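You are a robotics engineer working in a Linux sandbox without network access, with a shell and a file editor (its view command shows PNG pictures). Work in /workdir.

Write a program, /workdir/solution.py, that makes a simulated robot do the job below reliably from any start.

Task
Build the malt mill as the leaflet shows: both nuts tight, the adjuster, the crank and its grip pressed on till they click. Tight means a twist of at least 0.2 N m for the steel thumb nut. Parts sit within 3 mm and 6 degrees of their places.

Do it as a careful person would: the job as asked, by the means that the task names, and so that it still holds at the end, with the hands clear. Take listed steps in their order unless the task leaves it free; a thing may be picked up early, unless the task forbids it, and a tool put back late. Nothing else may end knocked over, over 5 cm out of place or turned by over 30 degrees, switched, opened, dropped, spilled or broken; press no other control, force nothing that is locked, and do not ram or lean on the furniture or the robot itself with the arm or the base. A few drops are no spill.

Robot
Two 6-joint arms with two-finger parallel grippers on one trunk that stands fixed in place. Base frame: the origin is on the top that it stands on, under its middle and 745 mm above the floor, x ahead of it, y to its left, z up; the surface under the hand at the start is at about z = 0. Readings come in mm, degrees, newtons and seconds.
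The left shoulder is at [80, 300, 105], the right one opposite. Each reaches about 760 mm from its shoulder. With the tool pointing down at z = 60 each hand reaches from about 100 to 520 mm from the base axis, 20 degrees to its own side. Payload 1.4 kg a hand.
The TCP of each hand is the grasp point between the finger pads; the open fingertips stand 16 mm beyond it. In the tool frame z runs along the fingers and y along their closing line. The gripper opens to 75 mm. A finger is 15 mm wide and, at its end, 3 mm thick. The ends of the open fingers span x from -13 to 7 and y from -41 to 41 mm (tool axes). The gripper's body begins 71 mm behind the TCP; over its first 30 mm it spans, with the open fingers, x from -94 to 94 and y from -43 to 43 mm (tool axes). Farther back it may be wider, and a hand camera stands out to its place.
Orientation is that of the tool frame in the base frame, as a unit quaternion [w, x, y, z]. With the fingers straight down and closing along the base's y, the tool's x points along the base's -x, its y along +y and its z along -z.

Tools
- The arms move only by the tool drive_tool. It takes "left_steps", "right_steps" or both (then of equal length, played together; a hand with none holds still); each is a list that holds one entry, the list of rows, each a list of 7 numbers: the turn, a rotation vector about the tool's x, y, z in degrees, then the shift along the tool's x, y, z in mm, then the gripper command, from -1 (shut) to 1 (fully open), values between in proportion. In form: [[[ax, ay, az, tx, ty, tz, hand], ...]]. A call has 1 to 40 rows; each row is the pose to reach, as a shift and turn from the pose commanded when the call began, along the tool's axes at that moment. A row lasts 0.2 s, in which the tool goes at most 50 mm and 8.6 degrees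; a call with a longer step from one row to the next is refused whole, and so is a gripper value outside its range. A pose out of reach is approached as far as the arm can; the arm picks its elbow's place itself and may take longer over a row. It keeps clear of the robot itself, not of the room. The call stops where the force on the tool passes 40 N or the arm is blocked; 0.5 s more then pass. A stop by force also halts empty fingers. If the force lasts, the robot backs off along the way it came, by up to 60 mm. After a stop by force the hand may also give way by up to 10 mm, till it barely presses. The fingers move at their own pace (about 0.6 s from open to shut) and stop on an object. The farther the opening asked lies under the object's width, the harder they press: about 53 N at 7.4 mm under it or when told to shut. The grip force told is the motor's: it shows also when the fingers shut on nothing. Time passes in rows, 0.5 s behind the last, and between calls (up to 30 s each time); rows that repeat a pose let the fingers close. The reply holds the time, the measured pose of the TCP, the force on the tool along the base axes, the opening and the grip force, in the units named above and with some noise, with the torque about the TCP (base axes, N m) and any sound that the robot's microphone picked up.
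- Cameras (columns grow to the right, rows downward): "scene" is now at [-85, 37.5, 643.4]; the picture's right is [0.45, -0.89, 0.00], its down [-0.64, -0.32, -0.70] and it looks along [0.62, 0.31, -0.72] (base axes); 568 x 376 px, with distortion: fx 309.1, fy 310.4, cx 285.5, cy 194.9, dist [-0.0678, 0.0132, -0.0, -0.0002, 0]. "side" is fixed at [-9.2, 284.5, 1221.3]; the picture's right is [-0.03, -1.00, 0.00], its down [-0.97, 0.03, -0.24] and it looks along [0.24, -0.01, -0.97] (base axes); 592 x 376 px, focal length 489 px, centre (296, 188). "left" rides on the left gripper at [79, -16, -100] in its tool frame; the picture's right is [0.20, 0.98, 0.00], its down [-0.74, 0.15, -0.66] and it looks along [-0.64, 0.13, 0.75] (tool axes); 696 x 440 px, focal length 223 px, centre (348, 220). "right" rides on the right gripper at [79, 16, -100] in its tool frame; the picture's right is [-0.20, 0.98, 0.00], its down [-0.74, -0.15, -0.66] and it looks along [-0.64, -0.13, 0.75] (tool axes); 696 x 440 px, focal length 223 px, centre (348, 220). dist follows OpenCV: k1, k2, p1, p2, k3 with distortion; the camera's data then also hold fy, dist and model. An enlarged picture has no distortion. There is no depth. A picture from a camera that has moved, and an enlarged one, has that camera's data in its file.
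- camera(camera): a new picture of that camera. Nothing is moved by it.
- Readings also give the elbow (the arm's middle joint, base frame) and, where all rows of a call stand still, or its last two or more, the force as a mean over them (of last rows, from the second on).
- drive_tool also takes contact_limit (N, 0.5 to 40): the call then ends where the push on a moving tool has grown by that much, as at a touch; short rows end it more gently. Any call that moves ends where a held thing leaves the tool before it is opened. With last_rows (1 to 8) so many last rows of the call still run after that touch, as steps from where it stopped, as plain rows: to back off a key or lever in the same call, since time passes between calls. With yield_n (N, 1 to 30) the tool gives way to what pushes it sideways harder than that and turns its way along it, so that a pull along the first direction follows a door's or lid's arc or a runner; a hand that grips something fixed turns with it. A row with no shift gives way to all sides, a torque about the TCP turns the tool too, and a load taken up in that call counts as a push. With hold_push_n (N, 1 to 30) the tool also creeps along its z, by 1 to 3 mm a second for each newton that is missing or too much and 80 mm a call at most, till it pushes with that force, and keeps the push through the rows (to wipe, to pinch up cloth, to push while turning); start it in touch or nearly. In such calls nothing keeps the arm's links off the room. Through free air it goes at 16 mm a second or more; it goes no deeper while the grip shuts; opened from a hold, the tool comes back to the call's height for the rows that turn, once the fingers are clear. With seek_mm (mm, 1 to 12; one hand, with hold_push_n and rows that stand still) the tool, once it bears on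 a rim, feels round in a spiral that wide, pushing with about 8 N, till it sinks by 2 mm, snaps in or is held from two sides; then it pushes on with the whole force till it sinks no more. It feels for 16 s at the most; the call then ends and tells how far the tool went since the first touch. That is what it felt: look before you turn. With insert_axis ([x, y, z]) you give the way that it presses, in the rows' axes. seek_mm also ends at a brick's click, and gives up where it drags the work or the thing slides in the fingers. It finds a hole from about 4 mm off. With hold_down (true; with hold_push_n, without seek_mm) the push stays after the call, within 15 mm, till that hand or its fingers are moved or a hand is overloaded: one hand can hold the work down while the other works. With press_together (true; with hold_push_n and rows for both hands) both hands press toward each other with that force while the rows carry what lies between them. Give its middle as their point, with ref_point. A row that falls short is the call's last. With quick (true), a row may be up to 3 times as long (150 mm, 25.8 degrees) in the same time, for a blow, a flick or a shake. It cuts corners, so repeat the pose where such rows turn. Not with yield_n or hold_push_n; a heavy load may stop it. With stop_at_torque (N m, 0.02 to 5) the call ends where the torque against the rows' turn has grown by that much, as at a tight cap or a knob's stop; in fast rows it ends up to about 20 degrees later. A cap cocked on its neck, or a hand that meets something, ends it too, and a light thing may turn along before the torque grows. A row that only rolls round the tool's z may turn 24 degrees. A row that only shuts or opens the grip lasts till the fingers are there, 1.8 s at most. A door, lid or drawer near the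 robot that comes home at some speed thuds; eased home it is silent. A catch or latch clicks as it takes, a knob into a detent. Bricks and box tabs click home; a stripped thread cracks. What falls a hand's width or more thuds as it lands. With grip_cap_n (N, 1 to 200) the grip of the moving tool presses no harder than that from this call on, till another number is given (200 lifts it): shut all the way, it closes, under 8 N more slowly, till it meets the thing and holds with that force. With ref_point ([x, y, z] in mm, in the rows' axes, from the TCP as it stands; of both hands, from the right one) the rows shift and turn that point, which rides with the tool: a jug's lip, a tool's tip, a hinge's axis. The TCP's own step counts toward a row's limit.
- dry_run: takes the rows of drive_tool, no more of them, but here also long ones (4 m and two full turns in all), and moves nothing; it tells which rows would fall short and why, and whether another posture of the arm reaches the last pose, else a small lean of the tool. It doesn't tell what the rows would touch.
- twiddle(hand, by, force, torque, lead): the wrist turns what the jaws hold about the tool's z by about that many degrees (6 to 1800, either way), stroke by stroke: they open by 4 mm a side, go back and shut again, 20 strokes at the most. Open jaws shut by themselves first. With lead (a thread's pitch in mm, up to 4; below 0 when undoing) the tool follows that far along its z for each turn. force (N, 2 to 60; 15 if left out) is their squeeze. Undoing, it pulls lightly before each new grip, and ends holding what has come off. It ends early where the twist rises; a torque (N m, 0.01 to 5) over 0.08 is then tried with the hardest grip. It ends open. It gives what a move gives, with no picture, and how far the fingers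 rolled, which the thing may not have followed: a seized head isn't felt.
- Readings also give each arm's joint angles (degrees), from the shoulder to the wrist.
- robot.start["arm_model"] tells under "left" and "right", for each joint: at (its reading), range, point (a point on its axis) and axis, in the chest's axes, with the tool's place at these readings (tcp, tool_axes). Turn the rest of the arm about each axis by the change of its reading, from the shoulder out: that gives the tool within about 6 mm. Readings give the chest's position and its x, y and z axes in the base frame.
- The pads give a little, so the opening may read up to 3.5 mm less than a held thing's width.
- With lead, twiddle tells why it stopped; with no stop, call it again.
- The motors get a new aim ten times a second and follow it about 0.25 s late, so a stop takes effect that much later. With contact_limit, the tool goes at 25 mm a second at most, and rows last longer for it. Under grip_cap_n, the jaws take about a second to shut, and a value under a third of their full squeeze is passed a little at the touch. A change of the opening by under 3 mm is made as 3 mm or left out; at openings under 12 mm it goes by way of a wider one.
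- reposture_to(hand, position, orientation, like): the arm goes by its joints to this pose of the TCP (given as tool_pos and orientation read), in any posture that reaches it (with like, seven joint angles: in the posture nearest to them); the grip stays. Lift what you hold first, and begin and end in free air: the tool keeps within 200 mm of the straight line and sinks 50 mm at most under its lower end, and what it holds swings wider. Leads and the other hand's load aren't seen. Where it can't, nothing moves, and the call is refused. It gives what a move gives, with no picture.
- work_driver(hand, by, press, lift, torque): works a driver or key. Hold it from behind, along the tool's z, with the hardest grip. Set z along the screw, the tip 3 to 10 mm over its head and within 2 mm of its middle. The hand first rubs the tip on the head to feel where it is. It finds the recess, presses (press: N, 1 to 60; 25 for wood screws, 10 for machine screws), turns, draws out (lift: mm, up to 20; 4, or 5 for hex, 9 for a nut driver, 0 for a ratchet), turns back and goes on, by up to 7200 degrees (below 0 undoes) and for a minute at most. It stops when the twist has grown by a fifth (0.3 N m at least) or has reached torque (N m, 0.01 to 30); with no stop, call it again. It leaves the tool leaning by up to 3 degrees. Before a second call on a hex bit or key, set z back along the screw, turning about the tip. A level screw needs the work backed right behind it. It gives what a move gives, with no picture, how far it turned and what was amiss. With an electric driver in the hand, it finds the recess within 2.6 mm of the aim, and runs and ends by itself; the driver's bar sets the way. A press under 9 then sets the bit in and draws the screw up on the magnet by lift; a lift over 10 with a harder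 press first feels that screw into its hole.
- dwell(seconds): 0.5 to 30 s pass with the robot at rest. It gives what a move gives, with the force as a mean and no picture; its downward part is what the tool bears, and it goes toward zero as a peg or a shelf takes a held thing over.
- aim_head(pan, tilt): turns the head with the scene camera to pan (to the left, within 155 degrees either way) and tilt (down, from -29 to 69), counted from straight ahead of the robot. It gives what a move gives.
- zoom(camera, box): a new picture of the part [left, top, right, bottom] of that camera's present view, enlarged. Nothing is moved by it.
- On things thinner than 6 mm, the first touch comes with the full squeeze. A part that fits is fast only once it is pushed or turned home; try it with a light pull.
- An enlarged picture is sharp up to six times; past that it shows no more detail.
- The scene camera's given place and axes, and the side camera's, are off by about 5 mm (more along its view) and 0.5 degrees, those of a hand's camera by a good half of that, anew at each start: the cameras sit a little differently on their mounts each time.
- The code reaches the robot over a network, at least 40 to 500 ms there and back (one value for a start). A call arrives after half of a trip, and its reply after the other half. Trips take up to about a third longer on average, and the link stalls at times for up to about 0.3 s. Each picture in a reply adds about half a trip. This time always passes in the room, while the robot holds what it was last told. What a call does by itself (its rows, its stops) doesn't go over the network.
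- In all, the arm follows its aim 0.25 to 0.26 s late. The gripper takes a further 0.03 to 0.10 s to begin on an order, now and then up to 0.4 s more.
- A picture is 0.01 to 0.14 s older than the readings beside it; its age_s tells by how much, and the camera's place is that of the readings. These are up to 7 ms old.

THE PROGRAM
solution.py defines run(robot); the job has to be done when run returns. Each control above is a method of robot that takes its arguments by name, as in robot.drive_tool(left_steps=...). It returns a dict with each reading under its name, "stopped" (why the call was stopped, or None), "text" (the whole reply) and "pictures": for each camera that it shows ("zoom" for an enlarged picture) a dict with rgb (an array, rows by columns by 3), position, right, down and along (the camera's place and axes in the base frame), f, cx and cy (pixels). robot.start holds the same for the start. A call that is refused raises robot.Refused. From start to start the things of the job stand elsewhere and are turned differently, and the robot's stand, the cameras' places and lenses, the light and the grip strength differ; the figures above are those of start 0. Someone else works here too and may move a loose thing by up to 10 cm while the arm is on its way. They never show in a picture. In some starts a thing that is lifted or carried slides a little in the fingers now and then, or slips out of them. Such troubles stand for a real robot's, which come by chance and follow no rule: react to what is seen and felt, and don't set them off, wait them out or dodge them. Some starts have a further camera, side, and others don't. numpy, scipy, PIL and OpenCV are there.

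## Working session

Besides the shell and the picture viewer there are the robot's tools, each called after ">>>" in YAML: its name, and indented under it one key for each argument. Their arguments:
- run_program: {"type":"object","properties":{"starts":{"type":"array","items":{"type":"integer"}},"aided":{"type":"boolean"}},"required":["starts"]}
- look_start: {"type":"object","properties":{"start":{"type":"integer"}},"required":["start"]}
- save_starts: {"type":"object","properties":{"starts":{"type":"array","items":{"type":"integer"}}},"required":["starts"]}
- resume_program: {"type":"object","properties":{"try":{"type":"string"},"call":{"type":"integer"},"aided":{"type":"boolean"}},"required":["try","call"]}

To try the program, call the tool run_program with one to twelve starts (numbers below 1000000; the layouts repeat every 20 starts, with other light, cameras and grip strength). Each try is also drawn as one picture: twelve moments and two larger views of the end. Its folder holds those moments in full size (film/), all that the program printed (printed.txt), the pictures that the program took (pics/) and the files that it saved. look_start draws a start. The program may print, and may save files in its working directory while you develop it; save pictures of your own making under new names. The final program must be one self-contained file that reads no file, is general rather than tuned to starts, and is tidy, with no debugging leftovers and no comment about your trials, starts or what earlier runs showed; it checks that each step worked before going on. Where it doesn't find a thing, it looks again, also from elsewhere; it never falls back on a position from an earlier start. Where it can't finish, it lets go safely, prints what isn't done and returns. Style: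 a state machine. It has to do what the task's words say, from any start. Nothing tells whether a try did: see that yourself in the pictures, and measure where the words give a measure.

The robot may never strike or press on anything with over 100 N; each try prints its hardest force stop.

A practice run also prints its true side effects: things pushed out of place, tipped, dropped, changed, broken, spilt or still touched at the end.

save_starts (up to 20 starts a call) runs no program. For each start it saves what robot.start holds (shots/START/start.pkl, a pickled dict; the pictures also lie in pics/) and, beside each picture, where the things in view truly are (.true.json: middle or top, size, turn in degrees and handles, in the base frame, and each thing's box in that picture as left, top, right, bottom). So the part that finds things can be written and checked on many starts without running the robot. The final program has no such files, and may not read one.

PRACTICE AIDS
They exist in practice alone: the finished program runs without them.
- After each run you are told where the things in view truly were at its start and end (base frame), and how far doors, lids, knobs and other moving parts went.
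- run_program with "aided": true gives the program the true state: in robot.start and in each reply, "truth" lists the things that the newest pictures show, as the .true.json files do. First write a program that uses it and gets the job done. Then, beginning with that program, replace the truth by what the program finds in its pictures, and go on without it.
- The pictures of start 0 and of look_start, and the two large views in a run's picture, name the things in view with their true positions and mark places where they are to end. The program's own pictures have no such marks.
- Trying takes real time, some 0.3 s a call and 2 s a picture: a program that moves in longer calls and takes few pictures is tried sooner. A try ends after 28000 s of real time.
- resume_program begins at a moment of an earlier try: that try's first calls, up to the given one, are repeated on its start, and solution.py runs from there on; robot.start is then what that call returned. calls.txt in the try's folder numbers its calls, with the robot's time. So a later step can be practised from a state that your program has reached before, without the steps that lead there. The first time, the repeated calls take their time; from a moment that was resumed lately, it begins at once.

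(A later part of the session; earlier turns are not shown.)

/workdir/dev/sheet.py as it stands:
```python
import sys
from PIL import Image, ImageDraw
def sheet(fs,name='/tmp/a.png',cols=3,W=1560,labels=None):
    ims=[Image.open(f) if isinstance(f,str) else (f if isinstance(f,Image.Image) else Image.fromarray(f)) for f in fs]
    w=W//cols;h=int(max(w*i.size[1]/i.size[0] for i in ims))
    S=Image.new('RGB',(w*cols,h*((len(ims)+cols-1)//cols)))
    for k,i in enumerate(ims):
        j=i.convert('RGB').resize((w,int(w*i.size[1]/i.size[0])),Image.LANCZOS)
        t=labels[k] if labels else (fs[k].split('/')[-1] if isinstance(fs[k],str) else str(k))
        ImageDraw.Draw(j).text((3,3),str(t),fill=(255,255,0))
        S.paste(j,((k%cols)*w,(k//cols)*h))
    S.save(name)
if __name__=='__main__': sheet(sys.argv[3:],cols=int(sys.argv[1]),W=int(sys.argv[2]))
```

```bash
cd /workdir; grep -n -i -E "TROUBLE|DONE|PLAN|found|missing|reply|ODD|text" runs/032_start431/log.txt | cut -c1-260 | head -120
```

```text
3:found [('ring', np.float64(1.16), [263.0, 523.0, 19.0]), ('nut', np.float64(1.16), [430.0, -4.0, 19.0]), ('tube', np.float64(1.11), [490.0, 142.0, 60.0]), ('nut', np.float64(1.11), [382.0, 152.0, 20.0]), ('tube', np.float64(1.11), [489.0, 73.0, 58.0]), ('bus
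17:missing [] @98
21:PLAN 0 bush 18.00 22 32 tilt0/126 z27 tilt0/137 z60 True (0, 0) @103
45:DONE 0 bush 0.38 328.10 @137
49:PLAN 1 bush 17.68 22 32 tilt-30/-131 z39 tilt-29/101 z60 True (0, 0) @142
128:TROUBLE 1 INSERT Trouble('the bush does not go in')  @226
138:PLAN 1 bush 18.11 22 32 tilt40/-18 z38 tilt39/77 z59 True (0, 0) @244
199:TROUBLE 1 INSERT Trouble('the seat of the bush is not where it was')  @313
209:PLAN 1 bush 18.81 22 32 tilt-31/-102 z36 tilt39/46 z59 True (0, 0) @332
263:DONE 1 bush 1.38 859.00 @396
266:TROUBLE 2 INSPECT Trouble('the long roller is gone from its place')  @401
272:found [('long roller', np.float64(0.61), [461.0, 693.0, 73.0])] @418
274:missing [] @423
278:PLAN 2 long roller 21.98 32 42 tilt40/108 z61 tilt39/58 z92 True (0, 0) @428
303:DONE 2 long roller 1.01 1006.40 @468
308:PLAN 3 short roller 29.04 10 20 tilt-31/-177 z36 tilt59/46 z142 True (0, 0) @473
384:found [] @572
385:found [] @572
386:found [] @572
387:missing ['short roller'] @572
389:found [('short roller', np.float64(0.49), [136.0, 273.0, 10.0])] @609
391:found [] @614
392:found [] @614
393:missing ['short roller'] @614
395:found [] @651
396:found [] @651
397:found [] @651
398:missing ['short roller'] @651
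400:found [('short roller', np.float64(0.41), [133.0, 276.0, 9.0])] @688
402:found [] @693
403:found [] @693
404:missing ['short roller'] @693
405:TROUBLE 3 SURVEY Trouble('no short roller is to be found')  @693
412:found [('ring', np.float64(1.34), [264.0, 523.0, 16.0]), ('ring', np.float64(1.34), [342.0, 518.0, 15.0]), ('tube', np.float64(1.19), [489.0, 73.0, 55.0]), ('nut', np.float64(1.13), [430.0, -4.0, 19.0]), ('nut', np.float64(1.12), [381.0, 152.0, 20.0]), ('b
427:found [] @771
428:found [] @771
429:missing ['short roller'] @771
431:found [('short roller', np.float64(0.62), [133.0, 275.0, 15.0])] @808
433:found [] @813
434:found [] @813
435:missing ['short roller'] @813
437:found [('short roller', np.float64(0.44), [132.0, 276.0, 12.0])] @850
439:missing [] @855
442:TROUBLE 3 INSPECT Trouble('the short roller is gone from its place')  @860
448:found [] @877
449:found [] @877
450:found [] @877
451:missing ['short roller'] @877
453:found [('short roller', np.float64(0.3), [134.0, 276.0, 9.0])] @916
455:found [] @921
456:found [] @921
457:missing ['short roller'] @921
459:found [('ring', np.float64(1.35), [341.0, 518.0, 15.0]), ('ring', np.float64(1.32), [262.0, 523.0, 15.0]), ('nut', np.float64(1.15), [381.0, 153.0, 19.0]), ('nut', np.float64(1.15), [430.0, -4.0, 19.0]), ('bush', np.float64(1.09), [204.0, 704.0, 8.0]), ('t
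471:missing [] @993
475:PLAN 3 short roller 26.96 10 20 tilt31/79 z23 tilt-59/-133 z141 True (0, 0) @998
488:TROUBLE 3 GRASP Trouble('the fingers do not get around the short roller')  @1015
499:TROUBLE 3 SURVEY Trouble('stopped in row 10 (left hand): the arm was blocked; the commanded pose is now the measured one')  @1033
513:TROUBLE 3 INSPECT Trouble('the short roller is gone from its place')  @1045
526:TROUBLE 3 SURVEY Trouble('no place to look from')  @1056
539:TROUBLE 3 SURVEY Trouble('no place to look from')  @1067
556:found [('short roller', np.float64(0.78), [132.0, 276.0, 13.0])] @1085
560:missing [] @1090
566:PLAN 3 short roller 33.38 10 20 tilt33/76 z23 tilt-59/-133 z141 True (0, 0) @1095
585:TROUBLE 3 GRASP Trouble('the fingers do not get around the short roller')  @1112
599:PLAN 3 short roller 27.42 10 20 tilt24/80 z26 tilt-69/-145 z147 True (0, 0) @1123
618:TROUBLE 3 GRASP Trouble('the fingers do not get around the short roller')  @1140
623:STATE DONE t=2647 cpu=0 @1144
```

```bash
cd /workdir; sed -n 305,386p runs/032_start431/log.txt | cut -c1-220; cat dev/lib.py | head -120
```

```text
study short roller short roller 0.75 [-4. -0. -0.2 -1.7 -1.4 2.1] #115 #116 @473
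near bush 1.01 [-0.9 0.9 2.7 -0.9 -0.6 0.2] @473
STATE GRASP t=1018 cpu=3 @473
PLAN 3 short roller 29.04 10 20 tilt-31/-177 z36 tilt59/46 z142 True (0, 0) @473
sight short roller 0.47 0.47 [ 0.1 -0.5 0.1 -0.3 0.7 0.4] #117 @475
sight short roller 0.49 0.49 [ 0. -0.2 0.1 -0.5 1.  0.1] #118 @479
sight short roller 0.57 0.57 [ 0. -0.1 0.3 -0.3 0.9 -0.1] #119 @482
miss 0.94 [-0.2 -0.5 -0.7] 20.20 @482
shut 9.40 55.20 [-0.3 -0.2 -0.5] @483
lifted [-3.4 -0.1 -6. ] [-0.9 0.4 -4.3] @485
held 0.43/0.43/0.34 [ 0.4 4.1 0.7 2.4 -1.6 6.2] 9.10 #120 @486
lifted [-3.6 -0.3 -6.5] [-0.2 0.1 -5.3] @487
held 0.45/0.39/0.35 [ 0.6 1.7 1.  2.4 -2.8 2.8] 9.10 #121 @488
STATE INSERT t=1049 cpu=9 @488
held 0.47/0.41/0.33 [ 0.1 -0.3 0.1 -0.6 -0.1 -0.1] 9.10 #122 @490
held 0.43/0.43/0.39 [ 0.3 -0.7 0.5 -1.1 -1.2 -1. ] 9.10 #123 #124 @493
offset 0.57 [-0.7 0. -0.5 0.7 -0.2 -1.1] #125 #126 @493
go 19 [0. 0. 0.] [0. 0. 0.] [-0.1 -1.4 2.4] -3.90 0 @494
go 19 [0. 0. 0.] [-0.1 -1.  0. ] [0.9 0.9 1.6] -4.90 0 @495
go 19 [0. 0. 0.] [ 0.6 -0.4 0. ] [-0.8 0.8 1. ] -5.10 0 @496
go 14.00 [0. 0. 0.] [-0.  0.2 0. ] [-0.6 0.8 1. ] -4.90 0 @497
go 9.00 [0. 0. 0.] [-0.  0.2 0. ] [0.4 1.3 4.3] -3.30 0 @498
go 3.00 [0. 0. 0.] [-0.  0.2 0. ] [ 3.8 1.9 10.1] -2.10 0 @499
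go 20.00 [0. 0. 0.] [-0.  0.2 0. ] [-0.8 1.6 -0.2] -5.20 0 @500
go 19 [0. 0. 0.] [-0.  0.2 0. ] [-0.8 1.2 2.1] -4.70 0 @501
go 19 [0. 0. 0.] [-0.6 1.  0. ] [-0.2 0.4 2.4] -5.20 0 @502
go 14.00 [0. 0. 0.] [-0.7 1.3 0. ] [ 0.3 -0.5 2. ] -4.10 0 @503
go 9.00 [0. 0. 0.] [-0.7 1.3 0. ] [ 1.3 -0.  4.2] -2.80 0 @504
go 3.00 [0. 0. 0.] [-0.7 1.3 0. ] [ 4.4 0.9 10. ] 0.00 0 @505
go 20.00 [0. 0. 0.] [-0.7 1.3 0. ] [ 0.2 0.6 -0.2] -5.50 0 @506
held 0.39/0.38/0.35 [ 0.3 0.2 0.5 0. -1.2 0.8] 9.10 #127 #128 @508
offset 0.54 [-0.7 0.1 -0.4 0.6 0.6 -1.2] #129 #130 @508
go 19 [0. 0. 0.] [-0.7 1.3 0. ] [ 0.3 -2.3 1.8] -4.90 0 @509
go 19 [0. 0. 0.] [-0.5 -0.2 0. ] [ 0.5 -1.6 1.1] -4.60 0 @510
go 19 [0. 0. 0.] [-0.2 -1.3 0. ] [-0.2 0.5 0.7] -4.20 0 @511
go 14.00 [0. 0. 0.] [-0.4 -1.  0. ] [-0.1 -0.6 1.2] -3.20 0 @512
go 9.00 [0. 0. 0.] [-0.4 -1.  0. ] [0.7 0.3 3.8] -2.00 0 @513
go 3.00 [0. 0. 0.] [-0.4 -1.  0. ] [5.5 2.3 8.1] -3.90 0 @514
go 20.00 [0. 0. 0.] [-0.4 -1.  0. ] [ 0.2 3.3 -1.2] -4.80 0 @515
go 19 [1. 0.8 0. ] [-0.4 -1.  0. ] [0.2 2. 1. ] -4.40 0 @516
go 19 [1. 0.8 0. ] [-0.2 0.4 0. ] [-0.2 1.1 2. ] -3.60 0 @517
go 19 [1. 0.8 0. ] [-0.3 1.1 0. ] [0.5 0.5 2.1] -5.20 0 @518
go 14.00 [1. 0.8 0. ] [0. 1.5 0. ] [-0.2 -0.6 2.3] -4.70 0 @519
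go 9.00 [1. 0.8 0. ] [0. 1.5 0. ] [ 0.2 -0.4 4. ] -2.70 0 @520
go 3.00 [1. 0.8 0. ] [0. 1.5 0. ] [3.3 0.7 9.9] -1.60 0 @521
go 16.92 [1. 0.8 0. ] [0. 1.5 0. ] [-0.2 0.9 1.4] -6.30 0 @522
go 15.92 [-1. -0.8 0. ] [0. 1.5 0. ] [ 1.3 -0.5 3.3] -4.70 0 @523
go 15.92 [-1. -0.8 0. ] [0.9 1.1 0. ] [ 0.3 -0.2 1.4] -4.90 0 @524
go 10.92 [-1. -0.8 0. ] [1.1 1. 0. ] [-0.7 -0.1 2.7] -5.20 0 @525
go 3.00 [-1. -0.8 0. ] [1.1 1. 0. ] [3.4 0.9 9.8] -2.00 0 @526
go 16.81 [-1. -0.8 0. ] [1.1 1. 0. ] [-0.5 1.9 -0.6] -4.80 0 @527
go 15.81 [-0.8 1.  0. ] [1.1 1. 0. ] [ 0.1 -1.3 2.4] -4.20 0 @528
go 15.81 [-0.8 1.  0. ] [1.2 0.1 0. ] [-0.3 -1.2 2.3] -4.10 0 @529
go 15.81 [-0.8 1.  0. ] [ 1. -0.8 0. ] [-0.7 0.  1.3] -4.10 0 @530
go 10.81 [-0.8 1.  0. ] [ 0.5 -0.7 0. ] [-0.5 0.2 2.5] -4.40 0 @531
go 3.00 [-0.8 1.  0. ] [ 0.5 -0.7 0. ] [2.6 1.4 9.8] -0.50 0 @532
go 16.83 [-0.8 1.  0. ] [ 0.5 -0.7 0. ] [-1.1 1.1 -1. ] -5.70 0 @533
go 15.83 [ 0.8 -1.  0. ] [ 0.5 -0.7 0. ] [0.2 1.3 2.5] -4.70 0 @534
go 15.83 [ 0.8 -1.  0. ] [0.6 0.1 0. ] [-1.1 1.3 1.6] -4.00 0 @535
go 15.83 [ 0.8 -1.  0. ] [-0.1 1.1 0. ] [-0.8 1.  2. ] -4.20 0 @536
go 10.83 [ 0.8 -1.  0. ] [-0.7 1.8 0. ] [ 0.9 -0.9 3.4] -4.60 0 @537
go 3.00 [ 0.8 -1.  0. ] [-0.7 1.8 0. ] [3.9 0. 9.7] -2.30 0 @538
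go 16.66 [ 0.8 -1.  0. ] [-0.7 1.8 0. ] [-0.2 1.4 0.3] -5.80 0 @539
go 15.66 [2.1 1.6 0. ] [-0.7 1.8 0. ] [ 0.5 -2.5 1.6] -4.30 0 @540
go 15.66 [2.1 1.6 0. ] [-0.4 -0.  0. ] [-0.7 -1.1 2.2] -4.90 0 @541
go 15.66 [2.1 1.6 0. ] [-0.8 -0.8 0. ] [-0.4 0.7 0.2] -4.30 0 @542
go 10.66 [2.1 1.6 0. ] [-1.1 -0.3 0. ] [ 0.7 -0.1 2.3] -3.80 0 @543
go 3.00 [2.1 1.6 0. ] [-1.1 -0.3 0. ] [3.2 0.3 6.9] -4.00 0 @544
STATE SEAT t=1160 cpu=2 @544
press 4.00 [-0.6 -0.8 -1.7] [0.3 0.6 4.5] 0 @545
press 8.00 [-0.4 0.3 -0.5] [1. 0.9 7.5] 0 @546
STATE CHECK t=1171 cpu=0 @550
mill 0.40 [-0.7 0.1 -1. -0.1 -2.3 -2.4] #131 #132 @553
gauge short roller 0.18 [1.4 0.2 0. 0.1 3.5 2.5] #133 @553
offset 0.43 [-0.  0.1 0.4 0.5 2.2 0.8] #134 #135 @556
gauge short roller 0.12 [ 1.5 -0.4 0.  0.  3.5 3.4] #136 @556
offset 0.47 [-0.6 0.3 0.4 -0.3 0.1 -2.7] #137 #138 @561
gauge short roller 0.12 [ 0.1 -1.4 0. -0.7 2.2 4.6] #139 @561
STATE SURVEY t=1187 cpu=2 @561
found [] @572
found [] @572
found [] @572
import re,glob,os,sys,pickle,time,json,traceback
for _f in sorted(glob.glob('/workdir/src/*.py')): exec(compile(open(_f).read(),_f,'exec'))
np.set_printoptions(precision=2,suppress=True,linewidth=190)
cv2.setNumThreads(1)
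sys.path.insert(0,'/workdir/dev')
from sheet import sheet
def bright(rgb): return (255*(rgb/255.)**.75).astype('u1')
def overlay(v,items,zoom=1,crop=None,spacing=1.5):
    im=cv2.resize(bright(v.rgb),None,fx=zoom,fy=zoom,interpolation=cv2.INTER_CUBIC);allp=[]
    for k,it in enumerate(items):
        sh,fr=(it.kind.shape,it.frame) if hasattr(it,'kind') else it
        _,px,_=v.outline(sh,fr,spacing);px=(px+.5)*zoom-.5;allp.append(px)
        for p in px: cv2.circle(im,tuple(map(int,np.round(p*8))),4,[(0,255,255),(255,0,255),(0,255,0),(255,255,0)][k%4],-1,cv2.LINE_AA,3)
    if crop and sum(map(len,allp)):
        p=np.concatenate(allp);c=(p.min(0)+p.max(0))/2;h=max((np.ptp(p,axis=0)/[1.4,1]).max()/2*crop,20)
        im=cv2.getRectSubPix(im,(int(2.8*h),int(2*h)),tuple(map(float,c)))
    return im
def truth(start):
    out={}
    for c in('scene','side','left','right'):
        for t in json.load(open(f'/workdir/shots/{start%20}/pics/000_{c}.true.json'))['things']: out[(t['name'],*t['centre'])]=t
    return list(out.values())
def pack(v): return dict(rgb=v.rgb,f=v.focal,cx=v.centre[0]+.5,cy=v.centre[1]+.5,joints=v.stance.joints,torques=v.stance.torques,opening=v.opening)
def unpack(d): return View(d,Stance(d['joints'],d['torques']),d['opening'])
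def survey_data(s,run='012'):
    f=f'/workdir/runs/{run}_start{s}/views.pkl';cd,B=pickle.load(open(f.replace('views','cal'),'rb'));c=Calibration(**cd)
    return [unpack(d).place(c) for d in pickle.load(open(f,'rb'))],c,B
STARTS=(0,22,3,45,66,8,29,12,57,38)
NAMES={'bronze bush':BUSH,'short idler roller':SHORT_ROLLER,'white thrust ring':RING,'black spacer tube':TUBE,'red end plate':PLATE,'steel thumb nut':NUT,'yellow gap adjuster':ADJUSTER,'green crank':CRANK,'wooden crank grip':GRIP}
def kind_of(name): return LONG_ROLLER if name.startswith('long') else NAMES.get(name)
def true_parts(s,bench):
    T=[(kind_of(t['name']),np.array(t['centre']),t['tilt']) for t in truth(s) if kind_of(t['name'])]
    T+={2:[(RING,np.array([301,711,5.]),0)],9:[(RING,np.array([292,698,11.]),90)],12:[(BUSH,np.array([129,335,8.]),0)],15:[(BUSH,np.array([211,358,20.]),0)],16:[(BUSH,np.array([226,643,20.]),0),(BUSH,np.array([271,674,20.]),0)]}.get(s%20,[])
    return [(k,apply(bench,c-[310 if s%20==12 else 360,320,0]),t) for k,c,t in T]
def truth_things(T,bench_true=None,move=np.eye(4),flip=1):
    out=[]
    for t in T:
        k=kind_of(t['name'])
        if not k: continue
        tilt=t['tilt']
        if k is CRANK: R=turn(2,t['yaw']+180*(flip>0))@turn(0,-tilt)
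        elif k is PLATE: R=turn(2,t['yaw'])
        else: R=turn(2,t['yaw']+90*flip)@turn(1,tilt)
        out.append(Thing(k,move@shift(t['centre'])@R@shift(-k.shape.corners.mean(0))))
    return out
def describe(tool): return 'tilt%d/%d z%d'%(angle_between(-tool[:3,2],UP)*np.sign(tool[2,0]+1e-6),heading(tool[:3,0]),tool[2,3])
LOG=dict(n=0,robot=None)
def log(*a,views=(),things=()):
    f=lambda x:('%.2f'%x if isinstance(x,(float,np.floating)) else np.array2string(np.asarray(x),precision=1,separator=' ').replace('  ',' ') if isinstance(x,(list,np.ndarray)) else str(x))
    r=LOG['robot'];tag=''
    if r is not None:
        for v in views:
            LOG['n']+=1;tag+=' #%d'%LOG['n'];os.makedirs('ov',exist_ok=True)
            cv2.imwrite('ov/%03d.jpg'%LOG['n'],overlay(v,things,spacing=2)[...,::-1])
            pickle.dump((pack(v),v.tool,v.camera,[(t.kind.name,t.frame) for t in things],[(t.kind.name,t.frame) for t in v.blockers]),open('ov/%03d.pkl'%LOG['n'],'wb'))
    open('log.txt','a').write(' '.join(map(f,a))+tag+(' @%d'%r.calls if r else '')+'\n')
class Counted:
    def __init__(s,robot,calls=0): s.robot,s.calls,s.start,s.Refused=robot,calls,robot.start,robot.Refused;LOG['robot']=s
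    def __getattr__(s,n):
        def f(**k):
            s.calls+=1;r=getattr(s.robot,n)(**k)
            odd=[l for l in r.get('text','').split('\n') if l.strip() and not l.startswith(('left_','right_','time_s','chest','head pan','left joints allow')) and 'times; it has' not in l]
            if odd: log('ROBOT',n,' / '.join(odd)[:200])
            return r
        return f
KINDS={k.name:k for k in PARTS+(BASE,BENCH)}
def save_state(obj,robot,tag):
    class P(pickle.Pickler):
        def persistent_id(s,o):
            if o is robot: return 'robot'
            if isinstance(o,Kind) and KINDS.get(o.name) is o: return 'K'+o.name
            if isinstance(o,Step): return "S%d"%LEAFLET.index(o)
            if isinstance(o,dict) and 'pictures' in o: return {k:v for k,v in o.items() if k!='pictures'}
    os.makedirs('states',exist_ok=True);P(open('states/%d.pkl'%robot.calls,'wb')).dump(obj);log('STATE',tag)
def load_state(path,robot):
    class U(pickle.Unpickler):
        def persistent_load(s,i): return i if isinstance(i,dict) else robot if i=='robot' else KINDS[i[1:]] if i[0]=='K' else LEAFLET[int(i[1:])]
    return U(open(path,'rb')).load()
def load_ov(run,n):
    d,tool,cam,T,Bl=pickle.load(open('/workdir/runs/%s/ov/%03d.pkl'%(run,n),'rb'));v=unpack(d);v.tool,v.camera=tool,cam
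    v.blockers=[Thing(KINDS[k],f) for k,f in Bl if k in KINDS];return v,[Thing(KINDS.get(k,BASE),f) for k,f in T]

SURVEYS={int(f.split('start')[1].split('/')[0]):f for f in sorted(glob.glob('/workdir/runs/*/survey1.pkl'))}
def survey_of(s):
    if s not in SURVEYS:
        V,c,B=survey_data(s);bench=refine(BENCH.shape,B@BENCH_FROM_BASE,V[12:],[.01,.01,.5,3,3,.01],(4,2.5,1.5,1,.6)).frame;return V[12:],bench,B
    D,bench,B,_,_=pickle.load(open(SURVEYS[s],'rb'));V=[]
    for d,t,c in D: v=unpack(d);v.tool,v.camera=t,c;V.append(v)
    return V,bench,B
```

```bash
cd /workdir/runs/032_start431/ov; python /workdir/dev/sheet.py 3 600 124.jpg 126.jpg 128.jpg 130.jpg 131.jpg 133.jpg; cat /workdir/src/f_parts.py | sed -n 1,236p | grep -n -A40 "class Step"
```

```text
206:class Step:
207-    """A part's seat in the frame of the base, and how far above the seat the part begins to fit."""
208-    kind: Kind
209-    seat: tuple
210-    entry: float
211-    push: float = 8.0  # how hard it is pressed while it is held
212-    drop: float = 0.0  # how far above its seat it may be let go
213-    leans: tuple = ((0, 0),)  # how far it may lean on its seat and at the top of its way, the best first
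214-    catches: tuple = ()  # further heights at which it may catch
215-    slack: float = 4.0  # how far above its seat it may stop before it is pressed or screwed
216-    loose_host: Kind = None  # the part that it goes onto, while that can still sway
217-    clicks: bool = False
218-
219-
220-LEAFLET = (
221-    Step(BUSH, (ROLLER_X, 0, -9), 9, drop=3),
222-    Step(BUSH, (-ROLLER_X, 0, -9), 9, drop=3),
223-    Step(LONG_ROLLER, (ROLLER_X, 0, -9), 16),
224-    Step(SHORT_ROLLER, (-ROLLER_X, 0, -9), 16),
225-    Step(RING, (ROLLER_X, 0, 83), 53, drop=3, loose_host=LONG_ROLLER),
226-    Step(RING, (-ROLLER_X, 0, 83), 41, drop=3, loose_host=SHORT_ROLLER),
227-    Step(TUBE, (ROD_X, 0, 0), ROD_TOP),
228-    Step(TUBE, (-ROD_X, 0, 0), ROD_TOP),
229-    Step(PLATE, PLATE_SEAT, 43, leans=((2, 10), (4.5, 13), (6.3, 16)), catches=(31,)),
230-    Step(BUSH, (ROLLER_X, 0, 94), 42, drop=3, catches=(9,), loose_host=LONG_ROLLER),
231-    Step(BUSH, (-ROLLER_X, 0, 94), 30, drop=3, catches=(9,), loose_host=SHORT_ROLLER),
232-    Step(NUT, (ROD_X, 0, 103), 20.2, push=3, drop=7, slack=12),
233-    Step(NUT, (-ROD_X, 0, 103), 20.2, push=3, drop=7, slack=12),
234-    Step(ADJUSTER, (-ROLLER_X, 0, 112), 12, push=CLICK_PUSH, slack=7, clicks=True),
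235-    Step(CRANK, CRANK_SEAT, 18, push=3, slack=7, clicks=True),
236-    Step(GRIP, CRANK_SEAT + CRANK_PIN, 36, push=CLICK_PUSH, slack=7, loose_host=CRANK, clicks=True))
```

View /tmp/a.png

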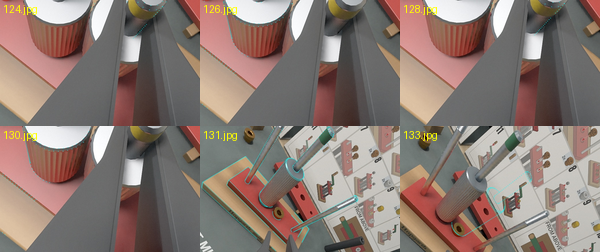

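```bash
cd /workdir/runs/032_start431/ov; python /workdir/dev/sheet.py 2 1400 123.jpg 124.jpg 127.jpg 133.jpg
```

```text
(no output)
```

View /tmp/a.png

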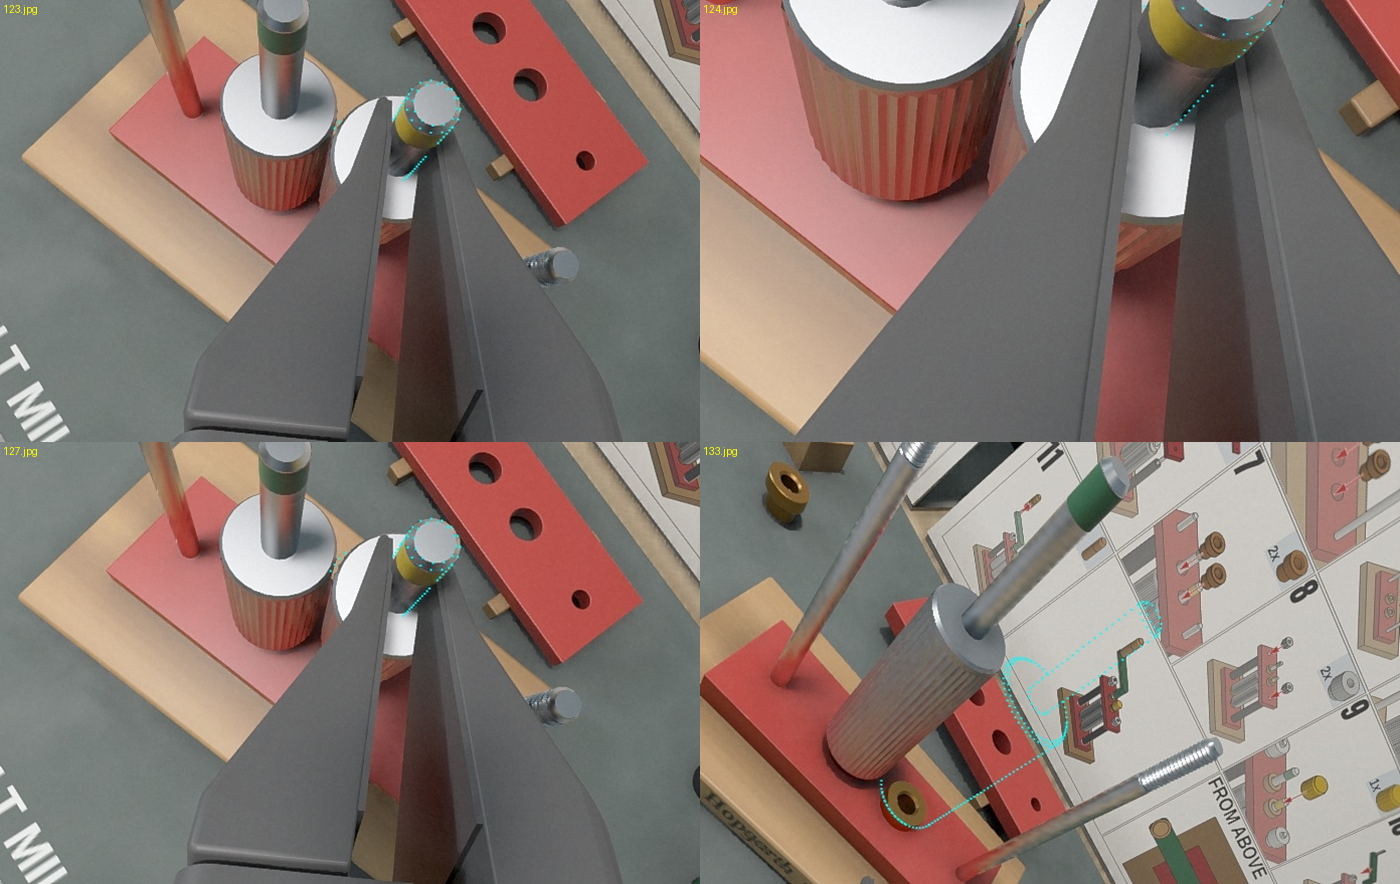

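```bash
cd /workdir; grep -H -E "^PLAN [23] " runs/0{26,28,30,32}_*/log.txt | cut -c6-200; cat dev/s1.py; sed -n 1,205p src/f_parts.py
```

```text
026_start100/log.txt:PLAN 2 long roller 45.24 32 42 tilt-40/-110 z36 tilt-40/-60 z38 False @177
026_start100/log.txt:PLAN 2 long roller 22.29 32 42 tilt30/-59 z33 tilt-60/-149 z84 True @200
026_start100/log.txt:PLAN 3 short roller 50.70 32 42 tilt-39/-79 z24 tilt-40/-60 z38 False @592
026_start100/log.txt:PLAN 3 short roller 25.97 10 20 tilt32/-65 z36 tilt-60/-149 z141 True @618
026_start103/log.txt:PLAN 2 long roller 24.29 32 42 tilt-35/-132 z33 tilt49/-78 z87 True @154
026_start103/log.txt:PLAN 3 short roller 46.55 32 42 tilt-29/-168 z36 tilt-30/-29 z37 False @194
026_start103/log.txt:PLAN 3 short roller 48.31 32 42 tilt-30/-173 z37 tilt-30/149 z37 False @214
026_start103/log.txt:PLAN 3 short roller 25.79 10 20 tilt31/155 z34 tilt-60/-150 z143 True @240
026_start109/log.txt:PLAN 2 long roller 24.87 32 42 tilt19/92 z36 tilt-70/-137 z108 True @172
026_start109/log.txt:PLAN 3 short roller 36.37 10 20 tilt-44/-22 z34 tilt80/42 z144 True @211
026_start113/log.txt:PLAN 2 long roller 24.74 10 20 tilt41/-7 z34 tilt-49/-138 z150 True @312
026_start113/log.txt:PLAN 3 short roller 45.55 32 42 tilt21/-31 z37 tilt20/-59 z38 False @404
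026_start113/log.txt:PLAN 3 short roller 23.25 32 42 tilt-40/-58 z34 tilt50/77 z97 True @429
030_start301/log.txt:PLAN 2 long roller 24.25 32 42 tilt-30/166 z36 tilt59/-30 z95 True (0, 0) @176
030_start301/log.txt:PLAN 3 short roller 46.30 32 42 tilt-1/156 z34 tilt0/120 z34 False (0, 0) @220
030_start301/log.txt:PLAN 3 short roller 23.11 32 42 tilt-39/-58 z35 tilt49/78 z97 True (0, 0) @243
030_start302/log.txt:PLAN 2 long roller 46.01 32 42 tilt-41/175 z38 tilt-40/149 z38 False (0, 0) @182
030_start302/log.txt:PLAN 2 long roller 23.04 32 42 tilt30/148 z36 tilt-60/-137 z87 True (0, 0) @208
030_start302/log.txt:PLAN 3 short roller 21.69 32 42 tilt50/-21 z63 tilt49/78 z95 True (0, 0) @251
030_start304/log.txt:PLAN 2 long roller 49.46 10 20 tilt-40/-178 z36 tilt-40/149 z36 False (0, 0) @177
030_start304/log.txt:PLAN 2 long roller 22.75 32 42 tilt30/155 z37 tilt-60/-138 z87 True (0, 0) @201
030_start304/log.txt:PLAN 3 short roller 22.08 32 42 tilt50/-18 z64 tilt50/78 z95 True (0, 0) @239
030_start305/log.txt:PLAN 2 long roller 44.88 32 42 tilt-20/-160 z36 tilt-19/149 z38 False (0, 0) @181
030_start305/log.txt:PLAN 2 long roller 22.69 32 42 tilt30/143 z36 tilt-60/-149 z87 True (0, 0) @208
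030_start305/log.txt:PLAN 3 short roller 40.06 10 20 tilt66/-98 z20 tilt-80/-149 z163 True (0, 0) @251
030_start305/log.txt:PLAN 3 short roller 64.89 10 20 tilt-36/-77 z23 tilt-30/-29 z37 False (0, 0) @299
030_start305/log.txt:PLAN 3 short roller 29.92 10 20 tilt13/-155 z36 tilt-79/150 z138 True (0, 0) @358
030_start306/log.txt:PLAN 2 long roller 26.79 10 20 tilt35/105 z26 tilt-70/-137 z137 True (0, 0) @188
030_start306/log.txt:PLAN 3 short roller 22.42 32 42 tilt-29/-132 z77 tilt-29/-101 z112 True (0, 0) @227
030_start307/log.txt:PLAN 2 long roller 26.03 10 20 tilt43/-118 z32 tilt-80/-137 z138 True (0, 0) @201
030_start307/log.txt:PLAN 3 short roller 23.00 32 42 tilt-39/-119 z23 tilt49/79 z97 True (0, 0) @250
030_start308/log.txt:PLAN 2 long roller 24.43 10 20 tilt54/-105 z49 tilt-70/-137 z139 True (0, 0) @198
030_start308/log.txt:PLAN 3 short roller 51.78 10 20 tilt-48/-82 z24 tilt-10/120 z41 False (0, 0) @251
030_start308/log.txt:PLAN 3 short roller 23.57 32 42 tilt-40/-58 z35 tilt50/78 z97 True (0, 0) @276
030_start312/log.txt:PLAN 2 long roller 28.21 32 42 tilt-33/-47 z39 tilt60/-30 z73 True (0, 0) @203
030_start312/log.txt:PLAN 2 long roller 27.09 32 42 tilt-29/-147 z36 tilt60/-30 z95 True (0, 0) @242
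030_start312/log.txt:PLAN 3 short roller 25.31 32 42 tilt-40/116 z34 tilt50/77 z97 True (0, 0) @281
032_start425/log.txt:PLAN 2 long roller 44.66 32 42 tilt-20/-161 z37 tilt-19/-60 z38 False (0, 0) @181
032_start425/log.txt:PLAN 2 long roller 22.40 32 42 tilt29/-60 z33 tilt-59/-149 z84 True (0, 0) @204
032_start425/log.txt:PLAN 3 short roller 52.49 10 20 tilt-39/-74 z23 tilt-30/120 z37 False (0, 0) @244
032_start425/log.txt:PLAN 3 short roller 23.58 32 42 tilt-39/-59 z35 tilt49/78 z97 True (0, 0) @270
032_start428/log.txt:PLAN 2 long roller 24.35 10 20 tilt56/-106 z49 tilt-69/-137 z139 True (0, 0) @292
032_start428/log.txt:PLAN 3 short roller 51.20 10 20 tilt-64/-90 z20 tilt0/-29 z38 False (0, 0) @335
032_start428/log.txt:PLAN 3 short roller 23.44 32 42 tilt-40/153 z35 tilt49/77 z97 True (0, 0) @363
032_start431/log.txt:PLAN 2 long roller 21.98 32 42 tilt40/108 z61 tilt39/58 z92 True (0, 0) @428
032_start431/log.txt:PLAN 3 short roller 29.04 10 20 tilt-31/-177 z36 tilt59/46 z142 True (0, 0) @473
032_start431/log.txt:PLAN 3 short roller 26.96 10 20 tilt31/79 z23 tilt-59/-133 z141 True (0, 0) @998
032_start431/log.txt:PLAN 3 short roller 33.38 10 20 tilt33/76 z23 tilt-59/-133 z141 True (0, 0) @1095
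032_start431/log.txt:PLAN 3 short roller 27.42 10 20 tilt24/80 z26 tilt-69/-145 z147 True (0, 0) @1123
032_start434/log.txt:PLAN 2 long roller 44.81 32 42 tilt-12/177 z38 tilt-10/-29 z38 False (0, 0) @186
032_start434/log.txt:PLAN 2 long roller 22.73 32 42 tilt30/-33 z37 tilt-60/-137 z87 True (0, 0) @211
032_start434/log.txt:PLAN 3 short roller 25.26 32 42 tilt-41/-166 z37 tilt50/78 z73 True (0, 0) @248
032_start434/log.txt:PLAN 3 short roller 22.92 32 42 tilt-56/173 z53 tilt10/78 z112 True (0, 0) @289
032_start435/log.txt:PLAN 2 long roller 23.31 32 42 tilt-40/-158 z33 tilt50/-77 z87 True (0, 0) @194
032_start435/log.txt:PLAN 3 short roller 30.10 10 20 tilt-51/-66 z22 tilt59/42 z142 True (0, 0) @233
032_start436/log.txt:PLAN 2 long roller 49.22 10 20 tilt-33/-89 z24 tilt0/-29 z38 False (0, 0) @186
032_start436/log.txt:PLAN 2 long roller 23.01 32 42 tilt40/-35 z34 tilt-50/-150 z91 True (0, 0) @220
032_start436/log.txt:PLAN 3 short roller 46.88 32 42 tilt-26/179 z40 tilt-19/-29 z41 False (0, 0) @263
032_start436/log.txt:PLAN 3 short roller 23.97 32 42 tilt-39/152 z34 tilt49/77 z97 True (0, 0) @290
032_start437/log.txt:PLAN 2 long roller 21.51 32 42 tilt23/88 z38 tilt-60/-150 z84 True (0, 0) @218
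032_start437/log.txt:PLAN 3 short roller 46.74 32 42 tilt-30/-142 z38 tilt-30/-29 z37 False (0, 0) @255
032_start437/log.txt:PLAN 3 short roller 24.42 10 20 tilt40/-35 z37 tilt-50/-149 z142 True (0, 0) @283
"""insertion statistics: s1.py RUNGLOB [all]"""
import glob,re,sys,numpy as np
for f in sorted(glob.glob('/workdir/runs/%s/log.txt'%sys.argv[1])):
    cur=None;n=0;mt=0
    for l in open(f,errors='ignore'):
        if l.startswith('PLAN'): plan=l.split(' True')[0].split(' False')[0];cur=[];mt=0
        elif l.startswith('go ') and cur is not None:
            a=[float(x) for x in re.findall(r'-?\d+\.?\d*',l.split('@')[0])];cur.append(a);mt=max(mt,np.hypot(a[4],a[5]))
        elif cur and l.startswith(('STATE SEAT','TROUBLE')):
            att=[];low=None
            for p,a in zip([None]+cur,cur):
                if p and a[0]>p[0]+2 : att.append((p[1],p[2],p[0]+p[9],p[10]))
            a=cur[-1];att.append((a[1],a[2],a[0]+a[9],a[10]));n+=1
            if len(att)>1 or mt>3 or len(sys.argv)>2: print(f.split('/')[-2][-3:],re.sub(r' [\d.]+ [\d.]+ [\d.]+ tilt\S+ z\d+','',plan[5:]),'trim %.1f'%mt,' '.join('(%.1f,%.1f)%.1f/%.0fN'%x for x in att),'TROUBLE' if l[0]=='T' else '')
            cur=None
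    print('   ',f.split('/')[-2],n,'insertions')


# ---------------------------------------------------------------- the things of the job

MAT_TOP, MILL_FLOOR = 12.0, 29.6
ROLLER_X, ROD_X, ROD_TOP, CRANK_ARM = 16.5, 60.0, 123.2, 100.0
PLATE_SEAT, CRANK_SEAT, CRANK_PIN = np.array([[0, 0, 93], [ROLLER_X, 0, 118], [CRANK_ARM, 0, 32]])


@dataclass
class Band:
    """A stretch where the fingers can hold a part. It runs along z of its frame, and they close along y."""
    width: float
    low: float
    high: float
    frame: np.ndarray = field(default_factory=lambda: np.eye(4))


@dataclass(eq=False)
class Kind:
    """A sort of thing. A part's frame lies under its middle as it sits in the mill, with z up."""
    name: str
    shape: Shape
    colour: tuple = ()
    bands: tuple = ()
    lies: tuple = ((0, 0),)  # the turns about x and y in which it can come to rest
    weight: float = 0.1
    centre: tuple = (0, 0, 8)
    is_round: bool = True
    reversible: bool = False
    stages: tuple = ((0, 0), (0, 90))  # the turns in which it may be put down on the way
    tip: tuple = ()  # the z from which on it has another colour, and that colour
    crown: tuple = (8.5, 0, 16)  # where a fingertip can press on it

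    @cached_property
    def middle(self):
        return self.shape.corners.mean(0)

    @property
    def is_small(self):
        return self.shape.size < 45

    def resting(self, turns):
        """The pose in which it rests with these turns, with its middle over the origin."""
        frame = turn(1, turns[1]) @ turn(0, turns[0])
        points = apply(frame, self.shape.edges(np.zeros(3), 2)[0])
        return shift([*-(points.min(0) + points.max(0))[:2] / 2, -points[:, 2].min()]) @ frame


@dataclass(eq=False)
class Thing:
    kind: Kind
    frame: np.ndarray

    @property
    def is_block(self):
        return self.kind.name == "block"

    def corners(self):
        return apply(self.frame, self.kind.shape.corners)

    def middle(self):
        return self.corners().mean(0)

    def surround(self, margin):
        """Points around the thing, a margin away, and within it."""
        out = self.kind.shape.corners - self.kind.middle
        return apply(self.frame, self.kind.middle + np.r_[out + margin * np.sign(out), out / 2])

    def skin(self):
        return apply(self.frame, self.kind.shape.skin)

    def overlaps(self, other):
        """Whether it takes the room of a part, or lies deeper in a fixture than a poorly seen height explains."""
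        if not self.is_near(other, 0):
            return False
        depth = -min(np.quantile(a.distance(b.skin()), 0.1) for a, b in ((self, other), (other, self)))
        return depth > 4.5 or other.kind in PARTS and (depth > 1.5 or length(self.middle() - other.middle()) < 12)

    def resembles(self, other):
        return (self.kind is other.kind and length(self.middle() - other.middle()) < 8
                and angle_between(self.frame[:3, 2], other.frame[:3, 2]) < 25)

    def is_near(self, other, reach):
        mine, others = self.corners(), other.corners()
        return np.all(mine.min(0) < others.max(0) + reach) and np.all(others.min(0) < mine.max(0) + reach)

    def gap(self, others):
        """How far the thing is from touching the table or any of the others; negative inside them."""
        skin = self.skin()
        return min([skin[:, 2].min()] + [other.distance(skin).min() for other in others
                                         if not other.is_block and self.is_near(other, 20)])

    def dropped(self, others):
        """The thing lowered or raised to the nearest rest; the others may lie under it, on it or against its side."""
        rests = []
        for supports in (others, [other for other in others if other.kind not in PARTS], []):
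            thing = replace(self, frame=shift(14 * UP) @ self.frame)
            for _ in range(4):
                thing.frame = shift(-np.clip(thing.gap(supports), -4, 40) * UP) @ thing.frame
            rests += [thing] if not rests or thing.gap(others) > -4 else []
        return min(rests, key=lambda rest: abs(rest.frame - self.frame)[2, 3])

    def distance(self, points):
        return self.kind.shape.distance(apply(inverse(self.frame), points))


def roller(name, top, tip):
    shape = Shape().lathe([(4, 0), (5, 1), (5, 16), (15, 16), (16, 17), (16, 91), (15, 92), (5, 92),
                           (5, top - 1), (4, top)])
    shape.flutes = list(apply(spins(40), [[16, 0, 20], [16, 0, 88]]))
    return Kind(name, shape, (122, 122, 114), (Band(32, 17, 91), Band(10, 92, top - 1)), ((0, 0), (0, 90)),
                weight=5.0, centre=(0, 0, 57), stages=((0, 90),), tip=(top - 10, tip), crown=(0, 0, top))


def base_shape():
    shape = Shape().box((0, 0, -20), (199.6, 109.8, 14))
    shape.box((0, 0, -6.5), (155.7, 53.7, 13), [(side * ROLLER_X, 0, 8.2) for side in (-1, 1)])
    for side in (-1, 1):
        shape.lathe([(3.95, 0), (3.95, ROD_TOP - 1), (2.9, ROD_TOP)], (side * ROD_X, 0))
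    return shape


def crank_shape():
    end = CRANK_ARM + 10.6
    shape = Shape().lathe([(10.4, 0), (10.4, 24)], bore=[(5.5, 0), (5.5, 18)])
    shape.box((end / 2, 0, 28), (end, 21.6, 8), axes=(0,)).lathe([(10.8, 24), (10.8, 32)], arc=(90, 270))
    shape.lines += [np.array([(end, -8, z), (end, 8, z)]) for z in (24, 32)]
    return shape.lathe([(3.4, 32), (3.4, 66.6), (2.6, 67.6)], (CRANK_ARM, 0))


def plate_shape():
    holes = [(side * x, 0, radius) for side in (-1, 1) for x, radius in ((ROLLER_X, 8.2), (ROD_X, 4.6))]
    return Shape().box((0, 0, 5), (155.7, 53.7, 9.7), holes)


def turned(profile, bore):
    return Shape().lathe(profile, bore=bore)


ANY_WAY = (0, 0), (0, 90), (0, 180)
BASE = Kind("base", base_shape(), is_round=False)
BUSH = Kind("bush", turned([(7.4, 0), (8, 0.6), (8, 9), (11, 9), (11, 15.65), (10.65, 16)], [(5.2, 0), (5.2, 15), (6.2, 16)]),
            (126, 100, 59), (Band(22, 9, 16), Band(16, 1, 9)), ((0, 0), (0, 72), (0, 180)),
            stages=((0, 0), (0, 90), (0, 105)), crown=(10, 0, 16))
LONG_ROLLER, SHORT_ROLLER = roller("long roller", 145, (75, 120, 82)), roller("short roller", 133, (175, 155, 60))
ROLLERS = LONG_ROLLER, SHORT_ROLLER
RING = Kind("ring", turned([(11.5, 0), (11.5, 8.5)], [(5.4, 0), (5.4, 8.5)]), (182, 182, 173), (Band(23, 0, 8.5),),
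            ((0, 0), (0, 40), (0, 90)), centre=(0, 0, 4.25), reversible=True, crown=(8.5, 0, 8.5))
TUBE = Kind("tube", turned([(9.9, 0), (9.9, 93)], [(5.2, 0), (5.2, 93)]), (37, 40, 37), (Band(20, 0, 93),),
            ((0, 0), (0, 90)), weight=0.3, centre=(0, 0, 46.5), reversible=True, crown=(7.5, 0, 93))
PLATE = Kind("end plate", plate_shape(), (188, 69, 59), (Band(54, -24, 24, shift([0, 0, 5]) @ turn(1, 90)),),
             weight=2.0, centre=(0, 0, 5), is_round=False, stages=((0, 0),), crown=(40, 0, 10))
NUT = Kind("nut", turned([(8, 0), (8, 5), (11.8, 5), (11.8, 15.6), (11.5, 16)], [(4.25, 0), (4.25, 16)]), (73, 80, 76),
           (Band(23.6, 5, 16),), ANY_WAY, weight=0.4)
ADJUSTER = Kind("adjuster", turned([(11.5, 0), (11.5, 14.8), (10.3, 16)], [(5.2, 0), (5.2, 12)]), (165, 140, 47),
                (Band(23, 0, 14.8),), ANY_WAY, crown=(0, 0, 16))
CRANK = Kind("crank", crank_shape(), (53, 82, 60),
             (Band(22, 0, 32), Band(21.2, 0, 23, turn(2, 90)), Band(6.8, 33, 67, shift([CRANK_ARM, 0, 0]) @ turn(2, 90)),
              Band(8, 12, 90, shift([0, 0, 28]) @ turn(1, 90) @ turn(2, 90))),
             ((0, 0), (90, 0), (-90, 0), (0, 15), (180, -20)), weight=0.7, centre=(42, 0, 26), is_round=False,
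             stages=((0, 15), (-90, 0)), tip=(36, (120, 126, 122)), crown=(0, 0, 32))
GRIP = Kind("grip", turned([(10.5, 0), (11.5, 1), (11.5, 36.4), (11.5, 55.6), (8.5, 60)], [(4.3, 0), (4.3, 36)]),
            (138, 109, 72), (Band(23, 1, 55.6),), ANY_WAY, weight=0.2, centre=(0, 0, 31))
PARTS = BUSH, LONG_ROLLER, SHORT_ROLLER, RING, TUBE, PLATE, NUT, ADJUSTER, CRANK, GRIP

STANDS, CRANK_REST = np.array([[100, 280.4, MAT_TOP], [100, 190.3, MAT_TOP]]), np.array([10, -283.5, MAT_TOP])


def bench_shape():
    """The mat, with the two roller stands, the crank's rest and the battens for the end plate."""
    shape = Shape().box((0, 0, MAT_TOP / 2), (320, 740, MAT_TOP)).box(CRANK_REST + 12 * UP, (44, 16, 24))
    for stand, side in zip(STANDS, (-1, 1)):
        shape.box(stand + 9 * UP, (34, 34, 18), [(*stand[:2], 5.5)]).box((100, 40 * side, MAT_TOP + 5), (66, 8, 10))
    return shape


BENCH = Kind("bench", bench_shape(), is_round=False)
BENCH_FROM_BASE = turn(2, -90) @ shift([45, 0, -MAT_TOP - MILL_FLOOR])


def block(low, high, frame=np.eye(4)):
    """A box-shaped space to keep out of."""
    return Thing(Kind("block", Shape().box(np.add(low, high) / 2, np.subtract(high, low))), frame)


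def surroundings(bench, parts=()):
    """The clutter beside the mat, the wall, and the leaning leaflets, set back where parts have pushed them."""
    things = [block((330, -800, 0), (400, 800, 900), bench),
              block((-500, -800, 0), (200, -465, 45), bench), block((-500, 525, 0), (200, 800, 70), bench)]
    for y in np.arange(-733, 590, 221):
        half = block((0, y, 0), (40, y + 221, 420), bench @ shift([184, 0, 0]) @ turn(1, 30))
        pushed = -min([0] + [half.distance(part.skin()).min() for part in parts])
        things.append(replace(half, frame=shift(1.2 * pushed * bench[:3, 0]) @ half.frame))
    return things


TRUNK = [block((-95, -60, 0), (50, 60, 800)), block((-100, -430, 0), (600, -235, 500))]


CLICK_PUSH, SEATED, STRAIGHT = 32.0, 1.4, 0.9
TIGHT, AMPLY_TIGHT = 0.23, 0.29  # N m


@dataclass(eq=False)
```

```bash
cd /workdir; python dev/s1.py '032*' | tail -130 | cut -c1-170
```

```text
425 8 end plate tilt9/89 z145 trim 1.1 (0.0,0.0)28.9/10N (0.0,0.0)8.0/2N (0.0,0.0)1.3/-0N 
    032_start425 16 insertions
428 9 bush tilt-29/-174 z163 trim 1.2 (0.0,0.0)9.7/3N (0.0,0.0)9.2/5N (0.0,0.0)1.2/4N 
428 11 nut tilt-49/161 z171 trim 0.9 (0.0,0.0)20.2/3N (0.0,0.0)7.6/4N 
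428 15 grip tilt-49/-146 z219 trim 1.5 (0.0,0.0)10.8/0N (0.0,0.0)35.4/2N (0.0,0.0)8.8/0N 
    032_start428 16 insertions
431 1 bush tilt-29/101 z60 trim 2.6 (0.0,0.0)8.4/5N (0.0,0.0)8.3/4N (0.0,0.0)8.1/3N (0.3,-1.3)10.0/7N (-0.3,1.3)6.8/7N (1.3,0.3)9.3/3N (-1.3,-0.3)10.1/6N (0.5,-2.5)10.1/4
431 1 bush tilt39/77 z59 trim 17.0 (0.0,0.0)10.9/6N (0.3,1.3)10.2/4N (-0.3,-1.3)10.3/2N (-1.3,0.3)10.3/3N (1.3,-0.3)10.2/3N (0.6,2.5)10.3/3N (-0.6,-2.5)10.3/3N (-0.6,-2.5
431 1 bush tilt39/46 z59 trim 1.4 (0.0,0.0)9.8/5N (0.0,0.0)10.4/4N (0.0,0.0)9.3/4N (0.1,1.3)10.4/2N (-0.1,-1.3)9.4/4N (-1.3,0.1)2.0/3N 
431 3 short roller tilt59/46 z142 trim 1.9 (0.0,0.0)13.1/-2N (0.0,0.0)13.0/0N (0.0,0.0)11.1/-4N (1.0,0.8)12.9/-2N (-1.0,-0.8)12.8/-2N (-0.8,1.0)12.8/-0N (0.8,-1.0)12.7/-2
    032_start431 6 insertions
    032_start432 0 insertions
    032_start434 16 insertions
435 1 bush tilt0/-137 z60 trim 0.9 (0.0,0.0)10.1/6N (0.0,0.0)0.9/4N 
435 10 bush tilt-29/-173 z163 trim 3.0 (0.0,0.0)8.4/7N (0.0,0.0)8.4/5N (0.0,0.0)8.4/6N (1.3,0.1)8.8/5N (-1.3,-0.1)0.4/4N 
    032_start435 16 insertions
436 9 bush tilt-30/-174 z163 trim 1.4 (0.0,0.0)9.2/5N (0.0,0.0)1.7/4N 
436 10 bush tilt-30/-174 z163 trim 1.3 (0.0,0.0)8.3/4N (0.0,0.0)0.3/2N 
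436 11 nut tilt-50/161 z171 trim 0.6 (0.0,0.0)18.9/5N (0.0,0.0)18.8/3N (0.0,0.0)7.6/3N 
    032_start436 16 insertions
437 1 bush tilt-29/101 z60 trim 2.6 (0.0,0.0)9.7/6N (0.0,0.0)9.6/6N (0.0,0.0)9.3/6N (0.3,-1.3)9.6/5N (-0.3,1.3)5.5/4N 
437 7 tube tilt-50/-149 z99 trim 2.4 (0.0,0.0)122.6/2N (0.0,0.0)0.6/3N 
437 9 bush tilt-40/162 z162 trim 2.0 (0.0,0.0)9.0/5N (0.0,0.0)1.3/4N 
    032_start437 16 insertions
```

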